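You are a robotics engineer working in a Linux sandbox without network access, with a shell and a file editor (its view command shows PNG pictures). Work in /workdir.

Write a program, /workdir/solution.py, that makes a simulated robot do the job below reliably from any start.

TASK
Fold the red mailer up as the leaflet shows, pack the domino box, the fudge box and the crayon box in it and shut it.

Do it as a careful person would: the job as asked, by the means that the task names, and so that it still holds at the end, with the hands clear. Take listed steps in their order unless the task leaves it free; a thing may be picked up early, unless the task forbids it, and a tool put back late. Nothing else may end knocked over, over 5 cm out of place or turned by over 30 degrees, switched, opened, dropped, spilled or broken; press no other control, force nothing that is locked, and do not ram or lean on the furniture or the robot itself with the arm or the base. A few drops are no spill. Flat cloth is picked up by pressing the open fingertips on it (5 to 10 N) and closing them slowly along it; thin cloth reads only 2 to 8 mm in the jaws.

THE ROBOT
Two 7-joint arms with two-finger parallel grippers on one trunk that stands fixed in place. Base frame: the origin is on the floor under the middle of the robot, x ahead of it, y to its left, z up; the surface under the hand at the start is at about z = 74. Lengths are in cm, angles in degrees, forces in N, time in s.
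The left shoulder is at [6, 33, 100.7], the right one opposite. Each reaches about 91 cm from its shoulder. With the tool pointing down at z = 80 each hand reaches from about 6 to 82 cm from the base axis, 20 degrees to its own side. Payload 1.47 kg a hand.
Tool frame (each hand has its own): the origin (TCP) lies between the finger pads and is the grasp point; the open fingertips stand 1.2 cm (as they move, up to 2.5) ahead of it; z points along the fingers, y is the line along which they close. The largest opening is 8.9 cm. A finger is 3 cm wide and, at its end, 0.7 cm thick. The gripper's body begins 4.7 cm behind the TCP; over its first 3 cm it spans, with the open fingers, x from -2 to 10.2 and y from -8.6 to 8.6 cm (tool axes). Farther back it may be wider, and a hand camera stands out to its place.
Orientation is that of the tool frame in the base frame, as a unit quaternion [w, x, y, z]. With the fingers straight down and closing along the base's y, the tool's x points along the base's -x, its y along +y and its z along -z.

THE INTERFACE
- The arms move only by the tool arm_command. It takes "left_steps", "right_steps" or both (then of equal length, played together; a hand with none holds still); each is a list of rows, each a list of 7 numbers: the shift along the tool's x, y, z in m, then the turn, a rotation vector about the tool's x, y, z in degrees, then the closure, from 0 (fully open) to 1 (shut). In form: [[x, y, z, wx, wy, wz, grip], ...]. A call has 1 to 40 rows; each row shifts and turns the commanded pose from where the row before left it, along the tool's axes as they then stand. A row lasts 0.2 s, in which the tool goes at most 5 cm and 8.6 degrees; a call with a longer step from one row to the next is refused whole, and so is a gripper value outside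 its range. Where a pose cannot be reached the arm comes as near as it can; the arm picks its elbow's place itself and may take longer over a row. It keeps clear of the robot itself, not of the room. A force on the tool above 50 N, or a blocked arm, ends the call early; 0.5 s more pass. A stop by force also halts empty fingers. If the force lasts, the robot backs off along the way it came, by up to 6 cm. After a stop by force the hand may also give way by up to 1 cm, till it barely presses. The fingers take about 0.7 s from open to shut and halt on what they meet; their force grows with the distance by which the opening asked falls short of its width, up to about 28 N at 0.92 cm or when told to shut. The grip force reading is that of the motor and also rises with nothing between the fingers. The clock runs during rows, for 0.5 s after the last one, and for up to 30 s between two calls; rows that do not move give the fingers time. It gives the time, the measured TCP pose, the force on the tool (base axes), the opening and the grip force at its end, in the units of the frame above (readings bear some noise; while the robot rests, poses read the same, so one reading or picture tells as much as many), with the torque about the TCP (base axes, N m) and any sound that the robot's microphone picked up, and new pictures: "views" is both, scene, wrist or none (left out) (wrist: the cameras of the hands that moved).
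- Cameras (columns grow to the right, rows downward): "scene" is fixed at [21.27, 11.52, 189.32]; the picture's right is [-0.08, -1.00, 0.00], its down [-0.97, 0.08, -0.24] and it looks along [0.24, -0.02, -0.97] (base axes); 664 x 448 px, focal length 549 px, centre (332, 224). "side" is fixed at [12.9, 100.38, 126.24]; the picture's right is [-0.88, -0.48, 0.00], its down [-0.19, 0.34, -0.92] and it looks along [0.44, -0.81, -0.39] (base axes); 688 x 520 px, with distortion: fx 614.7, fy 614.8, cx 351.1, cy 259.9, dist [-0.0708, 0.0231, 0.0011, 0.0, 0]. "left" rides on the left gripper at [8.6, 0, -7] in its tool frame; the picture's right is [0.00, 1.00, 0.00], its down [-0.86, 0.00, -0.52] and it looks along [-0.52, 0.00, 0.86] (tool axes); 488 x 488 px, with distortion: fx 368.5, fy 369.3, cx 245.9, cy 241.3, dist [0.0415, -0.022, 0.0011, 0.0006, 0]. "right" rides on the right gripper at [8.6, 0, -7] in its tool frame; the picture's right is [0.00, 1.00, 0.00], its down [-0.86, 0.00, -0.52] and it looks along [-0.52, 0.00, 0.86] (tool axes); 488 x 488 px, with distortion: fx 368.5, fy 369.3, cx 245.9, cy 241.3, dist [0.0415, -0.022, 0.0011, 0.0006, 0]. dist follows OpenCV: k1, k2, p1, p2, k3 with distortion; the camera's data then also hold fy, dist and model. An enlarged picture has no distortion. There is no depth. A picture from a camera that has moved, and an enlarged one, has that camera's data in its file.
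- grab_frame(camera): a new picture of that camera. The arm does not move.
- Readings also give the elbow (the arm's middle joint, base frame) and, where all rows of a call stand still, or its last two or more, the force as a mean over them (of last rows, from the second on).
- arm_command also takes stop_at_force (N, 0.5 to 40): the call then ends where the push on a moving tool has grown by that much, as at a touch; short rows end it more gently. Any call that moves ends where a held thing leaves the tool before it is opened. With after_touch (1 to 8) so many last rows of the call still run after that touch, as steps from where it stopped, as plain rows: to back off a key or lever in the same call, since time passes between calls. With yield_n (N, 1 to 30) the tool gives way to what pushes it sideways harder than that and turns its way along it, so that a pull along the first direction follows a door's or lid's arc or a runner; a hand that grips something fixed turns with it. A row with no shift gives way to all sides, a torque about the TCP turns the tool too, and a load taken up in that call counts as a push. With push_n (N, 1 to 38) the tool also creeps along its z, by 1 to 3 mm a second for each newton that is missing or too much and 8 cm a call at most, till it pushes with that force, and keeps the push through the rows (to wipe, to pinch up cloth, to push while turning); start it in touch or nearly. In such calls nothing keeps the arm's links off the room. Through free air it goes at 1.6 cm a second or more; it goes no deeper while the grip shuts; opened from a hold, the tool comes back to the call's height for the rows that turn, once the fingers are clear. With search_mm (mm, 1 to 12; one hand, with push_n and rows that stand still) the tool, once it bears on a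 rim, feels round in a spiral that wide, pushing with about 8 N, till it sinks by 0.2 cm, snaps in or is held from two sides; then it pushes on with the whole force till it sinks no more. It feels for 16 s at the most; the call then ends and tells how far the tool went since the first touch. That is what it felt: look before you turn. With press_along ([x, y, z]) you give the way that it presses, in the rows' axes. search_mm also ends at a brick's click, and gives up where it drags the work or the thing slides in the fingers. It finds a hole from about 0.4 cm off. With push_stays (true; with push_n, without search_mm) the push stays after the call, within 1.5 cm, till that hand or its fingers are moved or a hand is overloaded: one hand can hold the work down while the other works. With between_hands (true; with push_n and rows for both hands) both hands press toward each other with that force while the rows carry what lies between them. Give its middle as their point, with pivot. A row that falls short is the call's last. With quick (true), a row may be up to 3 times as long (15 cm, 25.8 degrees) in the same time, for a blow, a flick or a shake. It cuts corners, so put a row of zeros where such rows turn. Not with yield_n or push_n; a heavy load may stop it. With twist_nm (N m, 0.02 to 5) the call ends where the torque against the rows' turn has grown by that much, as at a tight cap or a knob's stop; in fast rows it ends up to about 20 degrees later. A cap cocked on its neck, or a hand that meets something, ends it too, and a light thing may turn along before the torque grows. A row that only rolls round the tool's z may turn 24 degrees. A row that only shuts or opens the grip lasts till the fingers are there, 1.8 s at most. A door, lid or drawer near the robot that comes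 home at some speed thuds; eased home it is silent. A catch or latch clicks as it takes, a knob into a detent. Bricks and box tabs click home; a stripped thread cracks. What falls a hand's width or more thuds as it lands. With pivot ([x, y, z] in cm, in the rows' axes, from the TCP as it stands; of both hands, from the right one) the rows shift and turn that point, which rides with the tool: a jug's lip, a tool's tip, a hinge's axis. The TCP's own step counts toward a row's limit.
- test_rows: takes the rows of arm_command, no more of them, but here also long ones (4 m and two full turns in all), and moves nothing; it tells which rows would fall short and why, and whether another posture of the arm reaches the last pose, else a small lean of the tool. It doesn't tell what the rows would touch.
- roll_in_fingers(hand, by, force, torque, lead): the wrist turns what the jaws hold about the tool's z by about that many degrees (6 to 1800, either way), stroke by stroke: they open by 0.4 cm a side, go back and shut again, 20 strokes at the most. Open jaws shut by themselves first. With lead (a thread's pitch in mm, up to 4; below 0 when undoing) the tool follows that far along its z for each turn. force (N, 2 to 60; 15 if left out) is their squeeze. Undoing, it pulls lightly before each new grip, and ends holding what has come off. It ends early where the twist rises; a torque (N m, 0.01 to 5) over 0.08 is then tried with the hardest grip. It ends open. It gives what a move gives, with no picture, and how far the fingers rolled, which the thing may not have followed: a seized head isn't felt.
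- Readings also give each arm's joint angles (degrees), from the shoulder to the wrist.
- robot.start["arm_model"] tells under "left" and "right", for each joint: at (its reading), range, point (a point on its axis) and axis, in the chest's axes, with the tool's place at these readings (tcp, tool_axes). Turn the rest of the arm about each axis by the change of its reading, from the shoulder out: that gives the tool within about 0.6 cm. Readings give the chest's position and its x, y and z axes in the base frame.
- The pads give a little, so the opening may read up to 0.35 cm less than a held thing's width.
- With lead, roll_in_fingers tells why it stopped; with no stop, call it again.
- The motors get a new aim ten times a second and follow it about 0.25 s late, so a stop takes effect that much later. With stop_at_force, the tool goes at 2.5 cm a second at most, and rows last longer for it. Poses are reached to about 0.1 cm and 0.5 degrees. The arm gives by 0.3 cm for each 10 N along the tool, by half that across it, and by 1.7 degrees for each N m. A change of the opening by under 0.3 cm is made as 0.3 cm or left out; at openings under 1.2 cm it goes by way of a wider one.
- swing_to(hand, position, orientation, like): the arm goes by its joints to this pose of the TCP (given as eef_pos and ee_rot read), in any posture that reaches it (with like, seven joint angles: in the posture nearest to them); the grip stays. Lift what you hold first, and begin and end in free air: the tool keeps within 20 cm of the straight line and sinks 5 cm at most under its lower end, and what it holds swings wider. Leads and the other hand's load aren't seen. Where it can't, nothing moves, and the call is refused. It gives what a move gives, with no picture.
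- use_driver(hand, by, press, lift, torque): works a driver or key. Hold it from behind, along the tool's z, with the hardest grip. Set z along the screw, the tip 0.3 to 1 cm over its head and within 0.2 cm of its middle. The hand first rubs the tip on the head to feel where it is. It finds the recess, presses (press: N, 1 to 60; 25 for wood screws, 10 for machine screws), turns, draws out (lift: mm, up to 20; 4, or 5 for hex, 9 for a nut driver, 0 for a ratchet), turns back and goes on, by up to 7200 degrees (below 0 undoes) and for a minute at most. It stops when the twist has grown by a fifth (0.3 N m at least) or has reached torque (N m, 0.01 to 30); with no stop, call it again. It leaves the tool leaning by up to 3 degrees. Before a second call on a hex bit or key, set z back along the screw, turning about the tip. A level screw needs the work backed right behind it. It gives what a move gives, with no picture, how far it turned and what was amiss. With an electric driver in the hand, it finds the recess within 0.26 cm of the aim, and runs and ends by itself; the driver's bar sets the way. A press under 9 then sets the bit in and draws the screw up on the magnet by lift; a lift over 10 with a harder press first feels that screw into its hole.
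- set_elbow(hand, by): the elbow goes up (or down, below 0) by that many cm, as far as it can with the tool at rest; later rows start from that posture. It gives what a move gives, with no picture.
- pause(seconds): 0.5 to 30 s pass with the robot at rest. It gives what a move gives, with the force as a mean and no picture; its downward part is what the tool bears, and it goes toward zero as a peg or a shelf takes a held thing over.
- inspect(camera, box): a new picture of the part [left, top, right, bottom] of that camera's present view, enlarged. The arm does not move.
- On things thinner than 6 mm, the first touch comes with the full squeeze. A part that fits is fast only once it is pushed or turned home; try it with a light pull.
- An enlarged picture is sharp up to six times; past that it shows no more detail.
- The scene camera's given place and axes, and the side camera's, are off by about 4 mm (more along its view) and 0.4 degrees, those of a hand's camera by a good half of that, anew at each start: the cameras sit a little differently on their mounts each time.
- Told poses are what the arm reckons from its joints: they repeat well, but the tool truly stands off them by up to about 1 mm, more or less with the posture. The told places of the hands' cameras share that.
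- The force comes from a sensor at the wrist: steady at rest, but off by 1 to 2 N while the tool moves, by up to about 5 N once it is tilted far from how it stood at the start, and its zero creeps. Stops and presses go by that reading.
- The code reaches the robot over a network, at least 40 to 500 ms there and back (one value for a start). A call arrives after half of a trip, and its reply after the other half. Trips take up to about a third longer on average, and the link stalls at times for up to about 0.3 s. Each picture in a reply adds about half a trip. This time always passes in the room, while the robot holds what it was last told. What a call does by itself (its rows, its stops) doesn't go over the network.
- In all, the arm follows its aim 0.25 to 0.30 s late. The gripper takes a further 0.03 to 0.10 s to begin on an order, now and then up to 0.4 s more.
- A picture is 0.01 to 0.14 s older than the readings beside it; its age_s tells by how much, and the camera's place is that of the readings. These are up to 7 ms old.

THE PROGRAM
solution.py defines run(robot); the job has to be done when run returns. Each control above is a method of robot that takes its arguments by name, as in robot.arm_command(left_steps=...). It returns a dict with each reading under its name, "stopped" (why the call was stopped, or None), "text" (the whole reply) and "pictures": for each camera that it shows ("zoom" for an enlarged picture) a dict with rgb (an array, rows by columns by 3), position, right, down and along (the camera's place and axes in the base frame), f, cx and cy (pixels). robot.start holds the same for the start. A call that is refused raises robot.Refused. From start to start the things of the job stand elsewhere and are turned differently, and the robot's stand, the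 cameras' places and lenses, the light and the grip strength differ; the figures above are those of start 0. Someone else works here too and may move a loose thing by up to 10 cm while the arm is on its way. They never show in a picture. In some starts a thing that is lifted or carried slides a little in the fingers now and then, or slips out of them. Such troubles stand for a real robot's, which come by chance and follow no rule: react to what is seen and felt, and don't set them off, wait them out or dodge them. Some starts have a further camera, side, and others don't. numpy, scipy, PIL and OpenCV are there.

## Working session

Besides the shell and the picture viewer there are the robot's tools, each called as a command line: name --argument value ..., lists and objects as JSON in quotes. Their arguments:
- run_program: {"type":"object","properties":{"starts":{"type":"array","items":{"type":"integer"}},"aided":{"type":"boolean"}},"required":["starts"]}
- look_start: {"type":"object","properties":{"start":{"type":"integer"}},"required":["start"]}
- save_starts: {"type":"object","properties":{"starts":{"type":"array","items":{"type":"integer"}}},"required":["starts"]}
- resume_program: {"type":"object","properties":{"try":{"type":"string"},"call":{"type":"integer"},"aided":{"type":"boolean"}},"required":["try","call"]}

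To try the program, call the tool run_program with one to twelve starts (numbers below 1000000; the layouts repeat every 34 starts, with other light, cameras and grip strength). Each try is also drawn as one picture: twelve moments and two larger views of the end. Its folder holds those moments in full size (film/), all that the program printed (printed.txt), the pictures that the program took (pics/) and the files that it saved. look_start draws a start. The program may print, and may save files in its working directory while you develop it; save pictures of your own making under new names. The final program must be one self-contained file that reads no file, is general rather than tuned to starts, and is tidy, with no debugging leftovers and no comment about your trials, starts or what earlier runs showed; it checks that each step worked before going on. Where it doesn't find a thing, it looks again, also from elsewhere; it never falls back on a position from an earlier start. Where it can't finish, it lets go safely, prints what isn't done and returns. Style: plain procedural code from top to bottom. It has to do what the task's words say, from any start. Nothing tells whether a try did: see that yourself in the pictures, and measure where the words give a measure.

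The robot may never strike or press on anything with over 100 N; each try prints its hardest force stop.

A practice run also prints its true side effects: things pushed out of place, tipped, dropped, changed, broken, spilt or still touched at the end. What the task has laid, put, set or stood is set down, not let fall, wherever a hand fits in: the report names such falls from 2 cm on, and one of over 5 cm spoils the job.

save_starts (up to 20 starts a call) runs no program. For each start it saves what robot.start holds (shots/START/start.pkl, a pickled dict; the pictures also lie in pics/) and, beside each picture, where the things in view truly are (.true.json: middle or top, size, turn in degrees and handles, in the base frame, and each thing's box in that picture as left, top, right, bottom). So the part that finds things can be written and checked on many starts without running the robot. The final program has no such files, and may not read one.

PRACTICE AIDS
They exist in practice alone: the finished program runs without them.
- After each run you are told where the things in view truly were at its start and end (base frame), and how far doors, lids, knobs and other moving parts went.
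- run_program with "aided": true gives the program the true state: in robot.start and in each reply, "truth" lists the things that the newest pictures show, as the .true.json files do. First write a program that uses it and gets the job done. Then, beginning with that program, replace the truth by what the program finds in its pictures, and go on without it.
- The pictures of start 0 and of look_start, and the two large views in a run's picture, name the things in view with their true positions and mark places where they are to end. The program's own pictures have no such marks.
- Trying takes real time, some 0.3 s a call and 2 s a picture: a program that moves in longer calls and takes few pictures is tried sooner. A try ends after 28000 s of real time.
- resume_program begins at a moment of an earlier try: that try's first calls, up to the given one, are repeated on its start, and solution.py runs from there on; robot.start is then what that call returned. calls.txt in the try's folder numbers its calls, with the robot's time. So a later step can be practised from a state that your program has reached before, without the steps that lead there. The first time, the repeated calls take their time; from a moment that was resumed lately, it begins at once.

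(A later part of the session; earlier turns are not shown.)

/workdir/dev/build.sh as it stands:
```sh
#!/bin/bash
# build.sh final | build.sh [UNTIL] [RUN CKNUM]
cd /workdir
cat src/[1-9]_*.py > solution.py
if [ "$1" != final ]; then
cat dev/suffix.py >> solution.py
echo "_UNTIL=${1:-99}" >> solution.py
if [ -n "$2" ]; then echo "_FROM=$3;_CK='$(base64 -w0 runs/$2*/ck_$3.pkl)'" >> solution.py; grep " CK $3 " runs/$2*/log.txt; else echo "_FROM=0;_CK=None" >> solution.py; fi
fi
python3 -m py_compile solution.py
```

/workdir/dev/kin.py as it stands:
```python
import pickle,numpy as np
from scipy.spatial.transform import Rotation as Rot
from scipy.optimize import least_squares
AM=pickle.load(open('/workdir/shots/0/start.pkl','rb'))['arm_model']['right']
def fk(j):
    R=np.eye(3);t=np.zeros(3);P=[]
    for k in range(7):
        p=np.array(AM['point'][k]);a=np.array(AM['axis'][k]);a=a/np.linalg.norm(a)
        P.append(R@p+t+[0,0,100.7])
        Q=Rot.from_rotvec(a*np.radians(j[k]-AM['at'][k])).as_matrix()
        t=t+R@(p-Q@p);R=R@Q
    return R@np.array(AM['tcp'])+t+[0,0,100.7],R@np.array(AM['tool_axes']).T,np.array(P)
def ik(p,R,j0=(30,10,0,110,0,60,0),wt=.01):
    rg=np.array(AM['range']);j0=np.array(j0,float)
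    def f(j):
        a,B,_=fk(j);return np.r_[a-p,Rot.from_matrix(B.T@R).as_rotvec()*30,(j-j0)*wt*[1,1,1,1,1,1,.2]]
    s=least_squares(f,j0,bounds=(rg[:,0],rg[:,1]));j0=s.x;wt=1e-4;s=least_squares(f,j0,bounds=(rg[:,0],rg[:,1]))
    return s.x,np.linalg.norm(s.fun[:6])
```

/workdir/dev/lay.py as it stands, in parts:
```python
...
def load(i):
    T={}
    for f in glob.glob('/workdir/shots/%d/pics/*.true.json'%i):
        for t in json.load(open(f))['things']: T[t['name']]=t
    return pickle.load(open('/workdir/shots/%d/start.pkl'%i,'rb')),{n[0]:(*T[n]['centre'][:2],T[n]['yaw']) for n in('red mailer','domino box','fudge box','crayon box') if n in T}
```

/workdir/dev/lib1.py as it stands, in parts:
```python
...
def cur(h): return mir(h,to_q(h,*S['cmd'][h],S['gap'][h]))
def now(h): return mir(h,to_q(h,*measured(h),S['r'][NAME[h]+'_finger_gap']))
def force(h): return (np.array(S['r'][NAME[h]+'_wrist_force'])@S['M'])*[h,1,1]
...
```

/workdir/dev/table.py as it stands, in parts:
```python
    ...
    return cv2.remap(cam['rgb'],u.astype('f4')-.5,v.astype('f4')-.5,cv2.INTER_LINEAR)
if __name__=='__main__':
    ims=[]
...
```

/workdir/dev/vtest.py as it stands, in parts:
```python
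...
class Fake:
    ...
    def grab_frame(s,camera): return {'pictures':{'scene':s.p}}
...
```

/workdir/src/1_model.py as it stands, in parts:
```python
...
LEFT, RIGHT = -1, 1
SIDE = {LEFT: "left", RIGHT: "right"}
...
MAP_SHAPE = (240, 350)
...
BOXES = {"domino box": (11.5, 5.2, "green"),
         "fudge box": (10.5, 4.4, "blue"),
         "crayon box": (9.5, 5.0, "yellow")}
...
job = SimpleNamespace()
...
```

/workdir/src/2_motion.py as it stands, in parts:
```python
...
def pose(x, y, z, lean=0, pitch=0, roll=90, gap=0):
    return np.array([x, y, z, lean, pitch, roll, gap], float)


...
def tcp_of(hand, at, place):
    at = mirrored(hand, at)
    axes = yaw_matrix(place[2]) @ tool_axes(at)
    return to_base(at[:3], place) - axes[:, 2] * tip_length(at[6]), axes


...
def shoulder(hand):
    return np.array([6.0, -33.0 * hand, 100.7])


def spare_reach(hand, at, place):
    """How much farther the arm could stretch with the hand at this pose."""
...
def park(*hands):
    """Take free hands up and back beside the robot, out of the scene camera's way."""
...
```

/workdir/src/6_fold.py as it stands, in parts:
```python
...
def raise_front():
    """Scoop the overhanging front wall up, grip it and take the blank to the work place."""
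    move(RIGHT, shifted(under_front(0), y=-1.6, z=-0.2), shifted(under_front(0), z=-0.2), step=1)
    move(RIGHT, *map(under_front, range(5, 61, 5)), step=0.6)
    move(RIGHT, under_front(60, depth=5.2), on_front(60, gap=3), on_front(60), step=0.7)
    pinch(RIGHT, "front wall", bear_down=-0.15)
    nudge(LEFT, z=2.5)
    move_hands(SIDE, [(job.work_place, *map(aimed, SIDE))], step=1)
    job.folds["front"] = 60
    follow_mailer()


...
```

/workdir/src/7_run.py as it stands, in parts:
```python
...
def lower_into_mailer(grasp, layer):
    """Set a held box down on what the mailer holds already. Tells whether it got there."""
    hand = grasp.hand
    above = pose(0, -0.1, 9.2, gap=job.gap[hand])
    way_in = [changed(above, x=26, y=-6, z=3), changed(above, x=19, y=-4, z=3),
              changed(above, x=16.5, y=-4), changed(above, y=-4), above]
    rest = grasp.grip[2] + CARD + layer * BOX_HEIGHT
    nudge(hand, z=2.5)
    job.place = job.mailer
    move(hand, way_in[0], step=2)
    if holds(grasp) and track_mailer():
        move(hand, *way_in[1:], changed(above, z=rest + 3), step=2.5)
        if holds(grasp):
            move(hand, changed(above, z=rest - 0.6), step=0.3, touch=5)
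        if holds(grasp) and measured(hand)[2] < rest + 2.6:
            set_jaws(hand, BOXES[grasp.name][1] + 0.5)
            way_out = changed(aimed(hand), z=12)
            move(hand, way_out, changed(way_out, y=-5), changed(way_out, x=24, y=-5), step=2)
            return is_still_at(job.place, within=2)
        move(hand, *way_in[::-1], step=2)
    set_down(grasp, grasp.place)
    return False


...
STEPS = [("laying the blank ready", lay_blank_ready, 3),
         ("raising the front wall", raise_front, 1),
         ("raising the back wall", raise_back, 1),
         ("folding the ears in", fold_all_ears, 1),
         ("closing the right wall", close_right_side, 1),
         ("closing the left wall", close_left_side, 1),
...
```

```bash
cd /workdir && for s in 1021 1024 1033; do echo == $s; grep -B7 -A2 -E "reach|REFUSED" runs/075_start$s/log.txt | cut -c1-330; done
```

```text
== 1021
81   fit [ 38.2   5.7 -86. ] len108 sh0.91 err[-0.01, -0.06] -0.1
82 lay_blank_re:928>slide_blank:898  |l[10.4, 6.98, 0.34] g5.1 F[0 0 0] |r[10.38, -6.99, 0.36] g5.0 F[0 0 0] 
83 lay_blank_re:928>slide_blank:901  |l[10.39, 6.93, 0.35] g5.1 F[0 0 0] |r[10.36, -6.89, 0.36] g5.0 F[0 0 0] 
84 lay_blank_re:928>slide_blank:901  |l[10.35, 7.0, 0.34] g5.1 F[0 0 0] |r[10.37, -6.9, 0.36] g5.0 F[0 0 0] M[0.1 0.3] 0 t0 
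85 lay_blank_re:928>slide_blank:901  |l[10.38, 7.01, 0.33] g5.1 F[1 0 0] |r[10.36, -6.91, 0.36] g5.0 F[ 0 -1  1] M[0.  0.2] 1 t0 
86 lay_blank_re:928>slide_blank:901  |l[10.38, 7.02, 0.41] g5.1 F[1 0 0] |r[10.4, -6.92, 0.36] g5.0 F[0 0 1] M[-0.   0.5] 1 t0 
87 lay_blank_re:928>slide_blank:901  |l[10.36, 7.03, 0.33] g5.1 F[1 0 2] |r[10.44, -6.91, 0.35] g5.0 F[0 1 3] M[0.  0.5] 1 t0 
88 FAIL a pose is out of the arm's reach
88 lay_blank_re:928>slide_blank:902  |l[11.0, 7.51, 0.43] g5.1 F[0 0 0] |r[10.45, -6.91, 0.34] g5.0 F[0 1 3] M[0.  0.5] 1 t0  right hand out of reach, approached as far as the arm can: row 1 (row 1: the arm would meet the robot's body; short by 0.9 cm and 0.0 degrees)
89 release:1356>let_go:362  |l[11.   7.6  0.7] g6.6 F[0 0 0] M[0.  0.5] 1 t0 
90 release:1356>let_go:363  |l[11.8  7.5  9.7] g6.6 F[0 0 0] M[0.  0.5] 1 t0 
== 1024
74 lay_blank_re:928>slide_blank:901  |l[10.39, -6.88, 0.42] g5.0 F[2 2 5] |r[10.37, 6.97, 0.35] g4.9 F[1 0 0] M[-0.  -0.1] -1 t0 
75 lay_blank_re:928>slide_blank:901  |l[10.61, -6.78, 0.39] g5.0 F[4 2 7] |r[10.39, 6.97, 0.32] g4.9 F[ 0 -1  4] M[-0.1 -0.1] -2 t0 
76 lay_blank_re:928>slide_blank:901  |l[10.59, -6.69, 0.38] g5.0 F[5 4 8] |r[10.45, 6.95, 0.31] g4.9 F[ 1 -2  3] M[-0.1 -0.1] -2 t0 
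77 lay_blank_re:928>slide_blank:901  |l[10.34, -6.87, 0.18] g5.0 F[1 1 6] |r[10.58, 6.95, 0.32] g5.0 F[4 2 1] M[0.4 0.2] 0 t0 
78 lay_blank_re:928>slide_blank:902  |l[11.6 -8.2  5.9] g4.9 F[ 0  0 -1] |r[11.7  8.1  6.3] g4.9 F[0 0 0] M[ 0.1 -0.2] 0 t0 
79 attempt:1368>lay_blank_re:929  |l[11.9  2.   5.7] g0.0 F[ 0  1 -1] M[ 0.1 -0.2] 0 t0 
80 attempt:1368>lay_blank_re:929 SW |l[12.   2.1  6. ] g0.0 F[1 0 0] M[ 0.1 -0.2] 0 t0 
81 FAIL a pose is out of the arm's reach
81 attempt:1368>lay_blank_re:930  |r[ 5.  -7.5  6.5] g5.8 F[0 0 0] M[ 0.1 -0.2] 0 t0  right hand out of reach, approached as far as the arm can: row 15 (row 15: the arm would meet the robot's body; short by 1.2 cm and 5.0 degrees)
82 release:1356>let_go:362  |l[11.9  2.   6. ] g1.5 F[0 0 0] M[ 0.1 -0.2] 0 t0 
83 release:1356>let_go:363  |l[17.7  2.  12.8] g1.5 F[1 0 0] M[ 0.1 -0.2] 0 t0 
84 withdraw:1361>park:334  |l[17.7  2.  18. ] g1.5 F[1 0 0] M[ 0.1 -0.2] 0 t0 
85 withdraw:1361>park:336 SW |l[ 59.9 -14.4  26. ] g1.5 F[1 0 0] M[ 0.1 -0.2] 0 t0 
86 release:1356>let_go:362  |r[ 4.9 -7.7  6.9] g7.3 F[0 0 0] M[ 0.1 -0.2] 0 t0 
87 FAIL a pose is out of the arm's reach
87 release:1356>let_go:363  |r[ 5.  -7.7  6.9] g7.3 F[0 0 0] M[ 0.1 -0.2] 0 t0  right hand out of reach, approached as far as the arm can: row 1 (row 1: the arm would meet the robot's body; short by 3.0 cm and 0.0 degrees)
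88 FAIL a pose is out of the arm's reach
88 withdraw:1361>park:334  |r[ 5.  -7.7  6.9] g7.3 F[0 0 0] M[ 0.1 -0.2] 0 t0  right hand out of reach, approached as far as the arm can: row 1 (row 1: the arm would meet the robot's body; short by 2.8 cm and 0.0 degrees)
88 ===== lay_blank_ready
89 survey:661>park:336 SW |l[ 59.9 -14.3  25.9] g1.5 F[1 0 0] M[ 0.1 -0.2] 0 t0 
90 FAIL a pose is out of the arm's reach
90 survey:661>park:334  |r[ 5.  -7.7  6.9] g7.3 F[0 0 0] M[ 0.1 -0.2] 0 t0  right hand out of reach, approached as far as the arm can: row 1 (row 1: the arm would meet the robot's body; short by 2.8 cm and 0.0 degrees)
91 withdraw:1361>park:336 SW |l[ 59.9 -14.3  25.9] g1.5 F[1 0 0] M[ 0.1 -0.2] 0 t0 
92 release:1356>let_go:362  |r[ 5.  -7.9  7.2] g8.8 F[0 0 0] M[ 0.1 -0.2] 0 t0 
93 FAIL a pose is out of the arm's reach
93 release:1356>let_go:363  |r[ 5.  -7.9  7.2] g8.8 F[0 0 0] M[ 0.1 -0.2] 0 t0  right hand out of reach, approached as far as the arm can: row 1 (row 1: the arm would meet the robot's body; short by 2.3 cm and 0.0 degrees)
94 withdraw:1361>park:334  |r[ 5.  -8.  18.1] g8.8 F[0 0 0] M[ 0.1 -0.2] 0 t0 
95 withdraw:1361>park:336 SW |r[ 56.1 -14.4  26. ] g8.8 F[0 0 0] M[ 0.1 -0.2] 0 t0 
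== 1033
64 attempt:1368>raise_back:977  |r[ 3.4 -5.2  2.4] g0.3 F[-1  1  6] M[-0.3 -0.1] 0 t0 F85
65   fit [ 52.   -0.1 -89.2  23.4] len119 sh0.97 err[0.32, 0.2] 0.1
66 raise_back:983>hold_down:357  |l[15.   0.   3.7] g0.0 F[0 0 0] M[-0.3 -0.2] -0 t0 
67 raise_back:983>hold_down:358  |l[15.   0.   0.5] g0.0 F[ 2 -5 13] M[-0.2 -0.2] -0 t0 
68 attempt:1368>raise_back:984  |r[ 3.4 -5.5  2.3] g0.3 F[0 0 6] M[-0.2 -0.2] 0 t0 F80
69 raise_back:985>let_go:362  |r[ 3.5 -5.5  2.3] g2.5 F[1 0 0] M[-0.2 -0.2] -0 t0 F68
70 raise_back:985>let_go:363  |r[ 3.5 -7.1 10.9] g2.5 F[0 0 0] M[-0.2 -0.1] 0 t0 
71 FAIL a pose is out of the arm's reach
71 attempt:1368>raise_back:986  |r[16.  25.7  9.7] g0.0 F[0 0 0] M[-0.2 -0.1] 0 t0  right hand out of reach, approached as far as the arm can: row 21 (row 21: the arm is stretched; short by 0.6 cm and 1.0 degrees)
72 release:1356>let_go:362  |r[16.  25.7  9.7] g1.5 F[1 0 0] M[-0.2 -0.1] 0 t0 
73 FAIL a pose is out of the arm's reach
73 release:1356>let_go:363  |r[17.9 25.5 11. ] g1.5 F[0 0 0] M[-0.2 -0.1] 0 t0  right hand out of reach, approached as far as the arm can: row 2 (row 2: the arm is stretched; short by 2.3 cm and 0.0 degrees)
74 FAIL a pose is out of the arm's reach
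74 withdraw:1361>park:334  |r[17.9 25.4 16.3] g1.5 F[0 0 0] M[-0.2 -0.1] 0 t0  right hand out of reach, approached as far as the arm can: row 3 (row 3: the arm is stretched; short by 1.8 cm and 0.0 degrees)
75 release:1356>let_go:362  |l[14.9  0.1  0.7] g1.5 F[-1  0  3] M[-0.3 -0.1] 0 t0 
76 release:1356>let_go:363  |l[20.8  0.   6.9] g1.5 F[0 0 0] M[-0.3  0.3] 0 t21 
```

```bash
cd /workdir; cat > solution.py <<'E'
import numpy as np
def run(robot):
    s=robot.start
    for h in('left','right'):
        print(h,s[h+'_joint angles'],s[h+'_elbow'],s[h+'_eef_pos'],s[h+'_ee_rot'])
    robot.grab_frame(camera='scene')
    try: robot.grab_frame(camera='side')
    except Exception as e: print(e)
    r=robot.test_rows(right_steps=[[0,0,-0.03,0,0,0,0.4]]*3)
    print(r['text'])
    for by in (-5,5,5,5):
        try:
            r=robot.set_elbow(hand='right',by=by)
            print(by,r['right_joint angles'],r['right_elbow'],[l for l in r['text'].split('\n') if not l.startswith(('left','right_','chest'))])
        except Exception as e: print(by,e)
        r=robot.test_rows(right_steps=[[0,0,-0.03,0,0,0,0.4]]*3)
        print(r['text'])
E
python3 - <<'E'
import pickle
am=pickle.load(open('/workdir/shots/0/start.pkl','rb'))['arm_model']
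for k,v in am['right'].items(): print(k,v)
print(am['left']['range'])
E
```

```text
at [-65.4, 29.22, 94.63, 110.47, -30.33, 74.44, -141.12]
range [[-175.0, 175.0], [-116.0, 118.0], [-175.0, 175.0], [-3.0, 181.0], [-175.0, 175.0], [-95.0, 178.0], [-175.0, 175.0]]
point [[6.0, -33.0, 0.0], [6.0, -33.0, 0.0], [11.95, -46.0, 25.57], [16.56, -43.49, 25.78], [46.12, -24.73, 23.04], [46.12, -24.73, 23.04], [52.04, -19.97, 13.34]]
axis [[0.0, 0.0, 1.0], [0.9093, 0.4162, 0.0], [0.2032, -0.4439, 0.8728], [-0.4355, 0.7574, 0.4866], [0.7506, 0.6039, -0.2682], [-0.6269, 0.7791, 0.0001], [-0.0001, 0.0, -1.0]]
slides [False, False, False, False, False, False, False]
tcp [52.04, -19.97, -1.64]
tool_axes [[-1.0, 0.0011, 0.0001], [0.0011, 1.0, 0.0], [-0.0001, 0.0, -1.0]]
[[-175.0, 175.0], [-116.0, 118.0], [-175.0, 175.0], [-3.0, 181.0], [-175.0, 175.0], [-95.0, 178.0], [-175.0, 175.0]]
```

resume_program --try "075_start1024" --call 81 --aided true

```text
start 1024: the program ran to its end; ended at 176 s after 11 calls; force stops 0; side effects: none; picture: runs/076_start1024/film.png
truly, at the start (base frame, cm): red mailer middle [46.8, -0.9, 74.1], turned 145.0 degrees; domino box middle [62.7, -40.2, 74.8], turned -40.0 degrees; red mailer inside top [46.5, -1.3, 74.3], turned 145.0 degrees; fudge box middle [42.9, 31.0, 74.8], turned 90.0 degrees; crayon box middle [40.5, -35.3, 74.8], turned 121.0 degrees; red mailer left lid wing middle [44.9, -20.8, 74.1], turned to 0.0 degrees (shut 90.0, open 0.0); red mailer left back ear middle [50.2, -13.9, 74.1], turned to 0.0 degrees (shut 90.0, open 0.0); red mailer tuck flap middle [32.0, -22.0, 74.1], turned to -0.0 degrees (shut 90.0, open 0.0); red mailer right outer wall middle [36.9, 5.9, 74.1], turned to -0.0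 degrees (shut 90.0, open 0.0); red mailer right wall top middle [33.6, 8.2, 74.1], turned to -0.0 degrees (shut 90.0, open 0.0); red mailer right front ear middle [43.3, 12.0, 74.1], turned to -0.0 degrees (shut 90.0, open 0.0); red mailer right inner wall middle [30.5, 10.4, 74.1], turned to -0.0 degrees (shut 90.0, open 0.0); red mailer lid middle [36.8, -15.2, 74.1], turned to -0.0 degrees (shut 90.0, open 0.0); red mailer right back ear middle [33.4, -2.1, 74.1], turned to 0.0 degrees (shut 90.0, open 0.0); red mailer left inner wall middle [63.0, -12.3, 74.1], turned to 0.0 degrees (shut 90.0, open 0.0); red mailer front wall middle [51.8, 6.2, 74.1], turned to 0.0 degrees (shut 90.0, open 0.0)
truly, at the end (base frame, cm): red mailer middle [38.1, -2.1, 74.2], turned -90.0 degrees; domino box middle [62.7, -40.2, 74.8], turned -40.0 degrees; red mailer inside top [38.5, -2.1, 74.3], turned -90.0 degrees; fudge box middle [50.0, 40.3, 74.8], turned 90.0 degrees; crayon box middle [49.5, -40.3, 74.8], turned -90.0 degrees; red mailer left outer wall middle [38.1, 9.9, 74.2], turned to 0.0 degrees (shut 90.0, open 0.0); red mailer left wall top middle [38.1, 13.9, 74.2], turned to 0.1 degrees (shut 90.0, open 0.0); red mailer front wall middle [29.3, -2.0, 74.1], turned to -0.0 degrees (shut 90.0, open 0.0); red mailer right front ear middle [29.4, -12.3, 74.2], turned to 0.1 degrees (shut 90.0, open 0.0); red mailer left inner wall middle [38.1, 17.8, 74.2], turned to -0.0 degrees (shut 90.0, open 0.0); red mailer left back ear middle [46.8, 8.2, 74.2], turned to 0.0 degrees (shut 90.0, open 0.0); red mailer right outer wall middle [38.1, -14.1, 74.2], turned to -0.0 degrees (shut 90.0, open 0.0); red mailer left front ear middle [29.5, 8.2, 74.2], turned to 0.0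 degrees (shut 90.0, open 0.0); red mailer right wall top middle [38.1, -18.0, 74.2], turned to 0.3 degrees (shut 90.0, open 0.0); red mailer back wall middle [46.9, -2.1, 74.2], turned to -0.0 degrees (shut 90.0, open 0.0); red mailer left lid wing middle [55.5, 7.8, 74.2], turned to 0.0 degrees (shut 90.0, open 0.0)
truly, parts that move: red mailer left lid wing turns from 90 (shut) to 0 (open) degrees: 0 at the start, 0 to 0 on the way, 0 at the end; red mailer left back ear turns from 90 (shut) to 0 (open) degrees: 0 at the start, 0 to 0 on the way, 0 at the end; red mailer tuck flap turns from 90 (shut) to 0 (open) degrees: -0 at the start, -0 to -0 on the way, 0 at the end; red mailer right outer wall turns from 90 (shut) to 0 (open) degrees: -0 at the start, -0 to -0 on the way, -0 at the end; red mailer right wall top turns from 90 (shut) to 0 (open) degrees: -0 at the start, -0 to 0.3 on the way, 0.3 at the end; red mailer right front ear turns from 90 (shut) to 0 (open) degrees: -0 at the start, -0.1 to 0.1 on the way, 0.1 at the end; red mailer right inner wall turns from 90 (shut) to 0 (open) degrees: -0 at the start, -0 to -0 on the way, -0 at the end; red mailer lid turns from 90 (shut) to 0 (open) degrees: -0 at the start, -0 to -0 on the way, -0 at the end
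left [30.4, 2.3, -12.4, 147.5, 71.3, 41.0, -42.6] [12.0, 30.81, 129.79] [40.37, 11.55, 81.9] [0.344, 0.939, 0.0, -0.001]
right [-11.5, -89.9, 92.2, 158.9, 87.1, 59.0, -63.4] [-21.7, -21.99, 100.51] [29.78, -7.01, 82.29] [0.155, 0.769, 0.583, 0.214]
right hand would fall short: row 1, 2, 3 (row 1: the arm would meet the robot's body; short by 3.0 cm and 0.0 degrees; another posture of the arm reaches the last pose)
-5 [-11.3, -96.9, 92.2, 158.9, 89.6, 65.5, -63.5] [-21.5, -22.22, 97.0] ['t: 173.0']
right hand would fall short: row 1, 2, 3 (row 1: the arm would meet the robot's body; short by 3.0 cm and 0.0 degrees; another posture of the arm reaches the last pose)
5 [-11.5, -90.4, 92.1, 158.9, 87.3, 59.4, -63.4] [-21.7, -22.0, 100.28] ['t: 174.1']
right hand would fall short: row 1, 2, 3 (row 1: the arm would meet the robot's body; short by 3.0 cm and 0.0 degrees; another posture of the arm reaches the last pose)
5 [-11.5, -90.4, 92.2, 158.9, 87.3, 59.4, -63.4] [-21.7, -22.0, 100.28] ['t: 175.2', 'right hand out of reach, approached as far as the arm can: row 1']
right hand would fall short: row 1, 2, 3 (row 1: the arm would meet the robot's body; short by 3.0 cm and 0.0 degrees; another posture of the arm reaches the last pose)
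5 [-11.5, -90.4, 92.2, 158.9, 87.3, 59.4, -63.4] [-21.7, -22.0, 100.28] ['t: 176.2', 'right hand out of reach, approached as far as the arm can: row 1']
right hand would fall short: row 1, 2, 3 (row 1: the arm would meet the robot's body; short by 3.0 cm and 0.0 degrees; another posture of the arm reaches the last pose)
```

resume_program --try "075_start1021" --call 87 --aided true

```text
start 1021: the program ran to its end; ended at 172 s after 11 calls; force stops 0; side effects: none; picture: runs/077_start1021/film.png
truly, at the start (base frame, cm): red mailer middle [38.3, 5.7, 74.1], turned -86.0 degrees; domino box middle [58.8, -34.5, 74.8], turned 57.0 degrees; red mailer inside top [38.7, 5.7, 74.3], turned -86.0 degrees; fudge box middle [52.0, 35.5, 74.8], turned -50.0 degrees; crayon box middle [57.6, -18.3, 74.8], turned 158.0 degrees; red mailer right inner wall middle [39.7, -14.2, 74.1], turned to 0.0 degrees (shut 90.0, open 0.0); red mailer left back ear middle [46.2, 16.5, 74.1], turned to 0.0 degrees (shut 90.0, open 0.0); red mailer left lid wing middle [54.9, 16.7, 74.1], turned to 0.0 degrees (shut 90.0, open 0.0); red mailer right wall top middle [39.5, -10.3, 74.1], turned to 0.0 degrees (shut 90.0, open 0.0); red mailer left wall top middle [37.2, 21.6, 74.1], turned to 0.0 degrees (shut 90.0, open 0.0); red mailer left inner wall middle [36.9, 25.5, 74.1], turned to 0.0 degrees (shut 90.0, open 0.0); red mailer left outer wall middle [37.5, 17.6, 74.1], turned to -0.0 degrees (shut 90.0, open 0.0); red mailer right outer wall middle [39.2, -6.3, 74.1], turned to -0.0 degrees (shut 90.0, open 0.0); red mailer right back ear middle [47.7, -4.0, 74.1], turned to 0.0 degrees (shut 90.0, open 0.0); red mailer back wall middle [47.1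, 6.3, 74.1], turned to -0.0 degrees (shut 90.0, open 0.0); red mailer lid middle [55.7, 6.9, 74.1], turned to -0.0 degrees (shut 90.0, open 0.0)
truly, at the end (base frame, cm): red mailer middle [34.6, 0.0, 74.2], turned -89.0 degrees; domino box middle [50.0, -39.8, 74.8], turned 90.0 degrees; red mailer inside top [35.0, 0.0, 74.3], turned -89.0 degrees; fudge box middle [50.0, 39.5, 74.8], turned -90.0 degrees; crayon box middle [60.0, -39.9, 74.8], turned -90.0 degrees; red mailer right front ear middle [26.2, -10.5, 74.2], turned to 0.1 degrees (shut 90.0, open 0.0); red mailer left back ear middle [43.0, 10.5, 74.2], turned to 0.0 degrees (shut 90.0, open 0.0); red mailer left outer wall middle [34.3, 12.0, 74.1], turned to -0.0 degrees (shut 90.0, open 0.0); red mailer right outer wall middle [34.9, -12.0, 74.2], turned to 0.0 degrees (shut 90.0, open 0.0); red mailer left wall top middle [34.2, 16.0, 74.2], turned to 0.0 degrees (shut 90.0, open 0.0); red mailer right wall top middle [35.0, -16.0, 74.2], turned to 0.0 degrees (shut 90.0, open 0.0); red mailer front wall middle [25.8, -0.2, 74.1], turned to -0.0 degrees (shut 90.0, open 0.0); red mailer left lid wing middle [51.7, 10.3, 74.2], turned to 0.0 degrees (shut 90.0, open 0.0); red mailer back wall middle [43.4, 0.2, 74.1], turned to -0.0 degrees (shut 90.0, open 0.0); red mailer left inner wall middle [34.1, 19.9, 74.2], turned to 0.0 degrees (shut 90.0, open 0.0); red mailer right inner wall middle [35.0, -19.9, 74.2], turned to -0.0 degrees (shut 90.0, open 0.0)
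truly, parts that move: red mailer right inner wall turns from 90 (shut) to 0 (open) degrees: 0 at the start, 0 to 0 on the way, -0 at the end; red mailer left back ear turns from 90 (shut) to 0 (open) degrees: 0 at the start, 0 to 0 on the way, 0 at the end; red mailer left lid wing turns from 90 (shut) to 0 (open) degrees: 0 at the start, 0 to 0 on the way, 0 at the end; red mailer right wall top turns from 90 (shut) to 0 (open) degrees: 0 at the start, 0 to 0 on the way, 0 at the end; red mailer left wall top turns from 90 (shut) to 0 (open) degrees: 0 at the start, 0 to 0 on the way, 0 at the end; red mailer left inner wall turns from 90 (shut) to 0 (open) degrees: 0 at the start, 0 to 0 on the way, 0 at the end; red mailer left outer wall turns from 90 (shut) to 0 (open) degrees: -0 at the start, -0 to -0 on the way, -0 at the end; red mailer right outer wall turns from 90 (shut) to 0 (open) degrees: -0 at the start, -0 to -0 on the way, 0 at the end
left [-10.8, 15.8, 39.7, 142.1, -13.8, 23.9, 40.0] [18.31, 31.9, 127.8] [41.13, 10.54, 76.51] [0.044, 0.999, -0.001, 0.0]
right [-31.1, -27.3, 87.2, 159.7, 63.3, 34.0, -0.9] [-2.62, -21.7, 126.9] [27.18, -10.65, 76.53] [-0.044, 0.999, 0.002, 0.001]
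every row is in reach
-5 [-32.9, -43.7, 89.1, 158.2, 74.8, 48.7, -7.5] [-8.1, -17.59, 121.91] ['t: 168.1']
every row is in reach
5 [-31.2, -28.0, 87.2, 159.6, 63.9, 34.8, -1.3] [-2.8, -21.5, 126.69] ['t: 169.5']
every row is in reach
5 [-31.2, -28.1, 87.2, 159.6, 63.9, 34.8, -1.3] [-2.89, -21.51, 126.7] ['t: 170.6', 'right hand out of reach, approached as far as the arm can: row 1']
every row is in reach
5 [-31.2, -28.1, 87.2, 159.6, 63.9, 34.8, -1.3] [-2.89, -21.51, 126.7] ['t: 171.7', 'right hand out of reach, approached as far as the arm can: row 1']
every row is in reach
```

```bash
cd /workdir && dev/build.sh final && cat > tmp/man.py <<'E'
import sys;sys.path[:0]=['/workdir','/workdir/dev']
from kin import *
import solution as S
np.set_printoptions(precision=1,suppress=True,linewidth=200)
for j4 in (0,20,27,40,120,140,150,155,157,159,160):
    P=fk([0,0,0,j4,0,0,0])[2];print(j4,round(np.linalg.norm(P[4]-P[0]),1),end='; ')
print()
def manifold(j0):
    j=np.array(j0,float);p,R,_=fk(j)
    def f(j):
        a,B,_=fk(j);return np.r_[a-p,Rot.from_matrix(B.T@R).as_rotvec()*30]
    last=None
    for k in range(400):
        J=np.array([(f(j+1e-3*e)-f(j))/1e-3 for e in np.eye(7)]).T
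        n=np.linalg.svd(J)[2][-1]
        if last is not None and n@last<0:n=-n
        last=n
        if k%16==0: print(j,fk(j)[2][3])
        j=j+3*n
        for _ in range(2): j=j-np.linalg.pinv(J)@f(j)
    arm=p-S.shoulder(1);al=arm@R[:,2];ac=np.linalg.norm(arm-al*R[:,2]);print('d',np.hypot(al-25.5,ac-7.6))
manifold([-11.5, -89.9, 92.2, 158.9, 87.1, 59.0, -63.4])
manifold([-31.1, -27.3, 87.2, 159.7, 63.3, 34.0, -0.9])
E
python3 tmp/man.py
```

```text
0 63.6; 20 64.9; 27 64.8; 40 64.2; 120 43.1; 140 34.2; 150 29.3; 155 26.8; 157 25.8; 159 24.8; 160 24.3; 
[-11.5 -89.9  92.2 158.9  87.1  59.  -63.4] [-21.7 -22.  100.5]
[  -9.9 -123.8   92.6  159.3   99.1   90.7  -61.9] [-16.9 -23.7  84.2]
[  -4.5 -156.5   98.   161.   113.6  120.3  -54.3] [ -4.6 -27.   73.5]
[  21.4 -172.6  125.3  162.8  126.1  134.5  -45.8] [  3.7 -29.3  71.3]
[  54.7 -175.1  159.2  163.4  130.3  137.7  -42.8] [  5.9 -29.9  71.1]
[  88.2 -175.2  193.3  163.8  133.4  139.7  -40.6] [  7.3 -30.4  71.1]
[ 121.2 -172.8  227.3  164.4  138.5  142.5  -36.9] [  9.4 -31.1  71.2]
[ 144.7 -161.8  255.7  166.2  158.6  148.8  -22.6] [ 15.4 -33.4  72.5]
[ 148.8 -146.6  270.   166.6  193.6  150.     1.9] [ 22.5 -36.9  76.2]
[ 147.9 -126.6  278.3  163.7  227.   139.5   25.7] [ 29.1 -41.3  83.8]
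[143.6 -97.  280.6 160.6 249.7 115.   41.1] [ 32.6 -46.2  98.1]
[137.3 -64.  282.4 159.1 263.3  84.4  47.4] [ 28.5 -46.7 114.6]
[125.  -32.6 290.8 159.  275.   53.9  47.8] [ 18.2 -41.8 126.4]
[ 97.1 -15.6 316.9 159.9 285.   35.5  44.1] [ 10.1 -36.7 129.9]
[ 63.9 -11.9 349.6 160.7 291.5  27.8  40.4] [  6.4 -34.3 130.4]
[ 31.  -13.1 382.7 161.8 299.2  21.7  35.4] [  3.3 -32.3 130.3]
[  4.4 -20.1 411.7 164.4 318.4  13.8  21.8] [ -1.3 -29.4 129.3]
[ -4.4 -28.  428.6 166.8 353.3   9.8  -2.9] [ -5.7 -27.2 127.5]
[ -8.9 -35.3 442.3 165.5 390.2  11.6 -28.8] [ -9.4 -25.3 125. ]
[-12.  -51.5 451.1 161.4 424.1  24.  -52.8] [-15.4 -23.1 118.8]
[-11.7 -82.4 452.2 159.  444.1  52.  -62.9] [-21.4 -21.9 104.4]
[ -10.4 -116.3  452.3  159.1  456.4   83.7  -62.7] [-18.8 -23.1  87.5]
[  -6.7 -149.6  455.6  160.5  469.9  114.2  -56.6] [ -7.7 -26.1  75.2]
[  14.3 -171.1  477.9  162.6  484.4  133.   -46.9] [  2.8 -29.   71.4]
[  47.2 -174.9  511.6  163.3  489.6  137.2  -43.3] [  5.5 -29.8  71.1]
d 20.594785885945008
[-31.1 -27.3  87.2 159.7  63.3  34.   -0.9] [ -2.6 -21.7 126.9]
[-15.8  -9.6  68.1 163.1  36.8  20.2  17.5] [  4.5 -27.5 129.9]
[ 13.5  -5.4  35.6 164.3  21.9  17.4  28.1] [  6.8 -29.7 130.3]
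[ 45.3  -4.6   1.5 164.8  12.6  16.4  34.6] [  7.9 -30.9 130.3]
[ 76.7  -5.5 -32.5 165.    2.3  16.   41.8] [  9.1 -32.1 130.3]
[104.   -9.3 -64.4 164.7 -16.   16.7  54.6] [ 11.2 -34.3 130. ]
[119.  -20.9 -85.8 162.  -46.2  23.3  76. ] [ 15.5 -39.3 128.2]
[121.8 -47.  -91.4 158.5 -72.7  45.1  93.3] [ 21.8 -48.5 120.6]
[121.4 -80.3 -90.8 157.3 -87.8  75.7  98.3] [ 25.5 -54.9 105.6]
[ 121.1 -114.1  -90.   157.7 -100.4  107.2   96.4] [ 24.3 -53.2  88.7]
[ 119.7 -146.3  -91.7  159.9 -118.2  135.8   86.7] [ 18.5 -44.4  76.2]
[ 107.9 -167.8 -107.5  163.3 -144.9  151.9   68.1] [ 12.2 -35.9  71.7]
[  79.6 -173.9 -139.4  164.5 -160.9  155.4   56.8] [  9.5 -32.8  71.1]
[  47.5 -175.1 -173.6  164.9 -169.2  156.2   50.9] [  8.3 -31.4  71.1]
[  15.4 -174.5 -207.8  165.  -177.2  156.6   45.3] [  7.1 -30.1  71.1]
[ -14.1 -170.8 -241.   164.8 -191.4  156.2   35.5] [  5.  -28.   71.4]
[ -31.1 -158.5 -264.5  162.8 -219.5  150.4   15.6] [ -0.1 -23.2  73.3]
[ -34.4 -132.6 -271.5  159.2 -246.6  130.1   -3. ] [ -8.9 -16.4  81. ]
[ -34.   -99.6 -271.5  157.5 -262.6  100.3  -10.5] [-15.  -12.5  95.9]
[ -33.4  -65.8 -270.7  157.4 -275.    68.8  -11.1] [-13.4 -13.9 112.8]
[ -32.   -33.2 -271.6  159.  -291.8   39.1   -3.9] [ -4.7 -20.1 125.3]
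[ -20.6  -11.6 -286.1  162.6 -318.5   21.6   14.1] [  3.6 -26.7 129.7]
[   7.2   -5.8 -317.5  164.2 -335.8   17.7   26.4] [  6.4 -29.4 130.2]
[  38.8   -4.6 -351.5  164.7 -345.6   16.6   33.3] [  7.7 -30.6 130.3]
[  70.4   -5.2 -385.6  165.  -355.2   16.1   40.1] [  8.8 -31.8 130.3]
d 21.62580611097396
```

```bash
cd /workdir; cat > dev/dry.py <<'E'
import sys,traceback;sys.path[:0]=['/workdir']
import numpy as np, solution as S
from solution import *
np.set_printoptions(precision=1,suppress=True,linewidth=200)
REC={}
class Rb:
    Refused=KeyError
    def rep(s):
        r={'text':'heard: click','stopped':None}
        for h in SIDE:
            p,A=job.aim[h];n=SIDE[h]
            r[n+'_eef_pos']=p;r[n+'_ee_rot']=np.roll(Rotation.from_matrix(A).as_quat(),1);r[n+'_finger_gap']=job.gap[h];r[n+'_joint angles']=[0]*7
        return r
    def arm_command(s,**k): return s.rep()
    def swing_to(s,**k): return s.rep()
_row=S.row_to
def row(hand,at,place):
    w='>'.join('%s:%d'%(f.name[:14],f.lineno) for f in [f for f in traceback.extract_stack() if 'solution' in f.filename and f.name[0] not in '_<' and f.name not in('move','move_hands','travel','nudge','set_jaws')][-2:])
    REC.setdefault((w,SIDE[hand][0]),[]).append((64.3-spare_reach(hand,at,place),tuple(at),tuple(place)))
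    return _row(hand,at,place)
S.row_to=row
S.require=lambda c,t:None
S.track_mailer=lambda *a:True
S.is_still_at=lambda *a,**k:True
S.fit_mailer=lambda *a:None
S.scene_picture=S.hand_picture=lambda *a:None
S.calibrate_scene_camera=lambda:True
def go(edge,start,work=None,upto=13):
    job.robot=Rb();job.place=np.array([47,0,-90.]);job.aim={};job.gap={h:3 for h in SIDE};job.roll={};job.folds={};job.springy={};job.clicks=0
    for h in SIDE: job.aim[h]=tcp_of(h,pose(58,0,26),(24,0,-90));job.roll[h]=h*90-90
    job.reply=job.robot.rep()
    job.mailer=np.array(start,float)
    def survey(names):
        park(LEFT,RIGHT);return SimpleNamespace(boxes={n:np.array([200,0,0.]) for n in BOXES},edge=edge,clearance=np.full(MAP_SHAPE,9.))
    S.survey=survey
    S.BEST_WORK_PLACE=work or (47,0)
    for n,f,k in STEPS[:upto]:
        if not n.startswith('pack'): f()
def show(lo=24.6,hi=62.5):
    for k,v in REC.items():
        a,b=min(v),max(v)
        if a[0]<lo: print('  near',*k,'%.1f'%a[0],np.array(a[1]),np.array(a[2]))
        if b[0]>hi: print('  far ',*k,'%.1f'%b[0],np.array(b[1]),np.array(b[2]))
    REC.clear()
if __name__=='__main__':
    for edge,start,work,upto in((23.8,(38,5,-86),None,13),(23.8,(38,5,-100),None,1),(29.3,(47,0,-140),(47,-2),13),(34,(47,0,-140),(47,0),2),(44.8,(56,0,-109),None,13)):
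        print(edge,start,work);go(edge,start,work,upto);show()
E
python3 dev/dry.py
```

```text
23.8 (38, 5, -86) None
  near lay_blank_read:928>slide_blank:890 r 21.2 [ 30.1 -11.9  13.6   3.2   0.   31.7   4.3] [ 38.   5. -86.]
  near lay_blank_read:928>slide_blank:901 r 21.1 [10.3 -7.   0.4  5.   0.   0.   5. ] [ 33.2   0.  -90. ]
  near lay_blank_read:928>slide_blank:902 r 20.1 [11.1 -7.7  1.9  5.   0.   0.   5. ] [ 33.2   0.  -90. ]
  near lay_blank_read:929 l 21.8 [12.  2.  6. 40.  0.  0.  0.] [ 33.2   0.  -90. ]
  near lay_blank_read:930 r 18.9 [  8.2  -9.2   6.5   2.9 -15.2  37.1   5.4] [ 33.2   0.  -90. ]
  near lay_blank_read:931>hold_down:357 l 21.3 [ 7.5  0.5  4.8 40.   0.   0.   0. ] [ 33.2   0.  -90. ]
  near lay_blank_read:931>hold_down:358 l 21.9 [ 3.  -1.   3.3 40.   0.   0.   0. ] [ 33.2   0.  -90. ]
  near raise_front:953 r 21.9 [  3.5 -10.8   4.9   0.  -37.   90.    6. ] [ 33.2   0.  -90. ]
  near raise_front:954 r 22.0 [  3.5  -8.4   4.1   0.  -37.   90.    6. ] [ 33.2   0.  -90. ]
  near raise_front:955 r 22.8 [  3.5  -6.2   1.9   0.  -30.   90.    3. ] [ 33.2   0.  -90. ]
  near raise_front:956>pinch:350 r 22.8 [  3.5  -6.1   1.9   0.  -30.   90.    0. ] [ 33.2   0.  -90. ]
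  near raise_front:956>pinch:351 r 22.8 [  3.5  -6.1   2.    0.  -30.   90.    0. ] [ 33.2   0.  -90. ]
  near raise_front:957 l 22.0 [ 3.  -1.   2.5 40.   0.   0.   0. ] [ 33.2   0.  -90. ]
  near raise_front:958 l 22.9 [ 3.  -1.   2.5 40.   0.   0.   0. ] [ 34.2   0.  -90. ]
  near raise_front:958 r 23.1 [  3.5  -6.1   2.    0.  -30.   90.    0. ] [ 34.2   0.  -90. ]
  near raise_back:988 r 24.5 [ 3.5 -9.8 13.5 55.   0.   0.   0. ] [ 47.   0. -90.]
23.8 (38, 5, -100) None
  near lay_blank_read:928>slide_blank:890 l 20.9 [ 21.1 -11.9  11.3   3.8   0.   20.    4.5] [  38.    5. -100.]
  near lay_blank_read:928>slide_blank:893 l 21.8 [11.5 -8.2  1.1  5.   0.   0.   5. ] [  38.    5. -100.]
  near lay_blank_read:928>slide_blank:895 l 21.8 [11.5 -8.2  0.4  5.   0.   0.   5. ] [  38.    5. -100.]
  near lay_blank_read:928>slide_blank:898 l 22.1 [11.3 -7.9  0.4  5.  -0.   0.   5. ] [  38.    5. -100.]
  near lay_blank_read:928>slide_blank:901 l 21.1 [10.3 -7.   0.4  5.   0.   0.   5. ] [ 33.2   0.  -90. ]
  near lay_blank_read:928>slide_blank:902 l 20.1 [11.1 -7.7  1.9  5.   0.   0.   5. ] [ 33.2   0.  -90. ]
  near lay_blank_read:929 l 19.2 [11.7 -4.1  6.2 19.  -0.   0.   3. ] [ 33.2   0.  -90. ]
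  near lay_blank_read:930 r 20.9 [  5.4  -6.3   6.6   1.2 -28.3  68.8   5.8] [ 33.2   0.  -90. ]
  near lay_blank_read:931>hold_down:357 l 21.3 [ 7.5  0.5  4.8 40.   0.   0.   0. ] [ 33.2   0.  -90. ]
  near lay_blank_read:931>hold_down:358 l 21.9 [ 3.  -1.   3.3 40.   0.   0.   0. ] [ 33.2   0.  -90. ]
29.3 (47, 0, -140) (47, -2)
  near lay_blank_read:930 r 20.4 [  4.   -9.7   6.7   0.3 -34.8  84.7   5.9] [ 38.7  -2.  -90. ]
  near raise_front:953 r 20.5 [  3.5 -10.8   5.8   0.  -37.   90.    6. ] [ 38.7  -2.  -90. ]
  near raise_front:954 r 21.1 [  3.5  -8.8   3.2   0.  -37.   90.    6. ] [ 38.7  -2.  -90. ]
  near raise_front:955 r 22.9 [  3.5  -6.2   1.9   0.  -30.   90.    3. ] [ 38.7  -2.  -90. ]
  near raise_front:956>pinch:350 r 22.9 [  3.5  -6.1   1.9   0.  -30.   90.    0. ] [ 38.7  -2.  -90. ]
  near raise_front:956>pinch:351 r 22.9 [  3.5  -6.1   2.    0.  -30.   90.    0. ] [ 38.7  -2.  -90. ]
  near raise_front:958 r 23.3 [  3.5  -6.1   2.    0.  -30.   90.    0. ] [ 39.6  -2.  -90. ]
  near raise_back:988 r 24.1 [ 3.5 -9.8 13.5 55.   0.   0.   0. ] [ 47.  -2. -90.]
34 (47, 0, -140) (47, 0)
  near lay_blank_read:930 r 23.7 [  3.5 -10.8   6.7   0.  -37.   90.    6. ] [ 43.4   0.  -90. ]
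  near raise_front:953 r 23.7 [  3.5 -10.8   5.8   0.  -37.   90.    6. ] [ 43.4   0.  -90. ]
44.8 (56, 0, -109) None
  far  raise_back:977 r 62.9 [ 3.5 -3.7  1.6  0.  45.  90.   0. ] [ 52.   0. -90.]
  far  raise_back:986 r 65.0 [16.  26.4  9.7 55.   0.   0.   0. ] [ 52.   0. -90.]
  far  raise_back:987 r 64.8 [15.  26.2  8.4 55.   0.   0.   0. ] [ 52.   0. -90.]
  far  raise_back:988 r 64.6 [ 3.5 25.3  2.4 55.   0.   0.   0. ] [ 52.   0. -90.]
```

```bash
cd /workdir && for f in runs/05[5-9]*/log.txt runs/06*/log.txt runs/075*/log.txt; do grep -H "slide_blank" $f | grep -E "g0\.[0-9] |g8\.[0-9] " | grep -E ", 0\.[0-9]+\]" | cut -c6-190 | awk 'NR>=3 && NR<=7'; done; python3 - <<'E'
import json,glob,numpy as np
for s in range(34):
    f=glob.glob('/workdir/shots/%d/pics/*scene*.true.json'%s)[0]
    T=json.load(open(f));T=T if isinstance(T,list) else T.get('things',T)
    o=[]
    for t in T:
        if t['name'].endswith(' box'):
            c=np.array(t['centre'][:2]);o.append(min(np.linalg.norm(c-[6,33*h]) for h in(-1,1)))
        if t['name']=='red mailer': m=(t['centre'][:2],t['yaw'])
    print(s,m,np.round(sorted(o)),end=' | ')
E
```

```text
0 ([47.1, 9.5], 149.0) [34. 56. 57.] | 1 ([38.3, 5.7], -86.0) [46. 53. 54.] | 2 ([53.3, 13.0], -112.0) [43. 68. 70.] | 3 ([51.0, 12.5], -128.0) [56. 63. 80.] | 4 ([46.8, -0.9], 145.0) [35. 37. 57.] | 5 ([56.4, 5.5], 51.0) [43. 44. 74.] | 6 ([47.5, 8.1], -173.0) [32. 57. 66.] | 7 ([57.7, -11.8], -112.0) [52. 59. 71.] | 8 ([50.3, 11.3], -127.0) [35. 42. 59.] | 9 ([48.0, 2.5], -69.0) [53. 69. 71.] | 10 ([55.3, 8.5], -87.0) [64. 67. 82.] | 11 ([57.6, 16.5], -87.0) [63. 64. 75.] | 12 ([39.0, 8.6], -77.0) [53. 60. 61.] | 13 ([56.1, 0.1], -109.0) [50. 74. 75.] | 14 ([56.9, 15.1], -86.0) [49. 64. 74.] | 15 ([52.6, 2.0], -29.0) [36. 42.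 55.] | 16 ([44.0, 20.1], -78.0) [43. 46. 62.] | 17 ([44.8, 6.5], 143.0) [43. 59. 66.] | 18 ([43.6, 12.0], 56.0) [31. 38. 39.] | 19 ([58.3, 6.9], -90.0) [52. 55. 70.] | 20 ([42.1, 8.3], -122.0) [38. 56. 61.] | 21 ([63.8, 19.0], 179.0) [42. 61. 63.] | 22 ([46.1, 8.5], 65.0) [47. 49. 65.] | 23 ([39.7, 28.9], -95.0) [48. 56. 60.] | 24 ([47.2, 7.1], -61.0) [46. 52. 76.] | 25 ([54.4, 5.7], -120.0) [54. 62. 83.] | 26 ([54.4, -9.6], 23.0) [49. 62. 80.] | 27 ([55.9, 8.4], -88.0) [48. 61. 68.] | 28 ([49.1, 4.3], -6.0) [35. 38. 51.] | 29 ([41.2, 9.7], -128.0) [46. 49. 76.] | 30 ([50.0, 9.2], -76.0) [40. 53. 68.] | 31 ([43.2, -1.1], -109.0) [33. 44. 47.] | 32 ([42.8, 5.5], -79.0) [43. 53. 67.] | 33 ([57.4, 0.6], -100.0) [35. 50. 52.] | 
```

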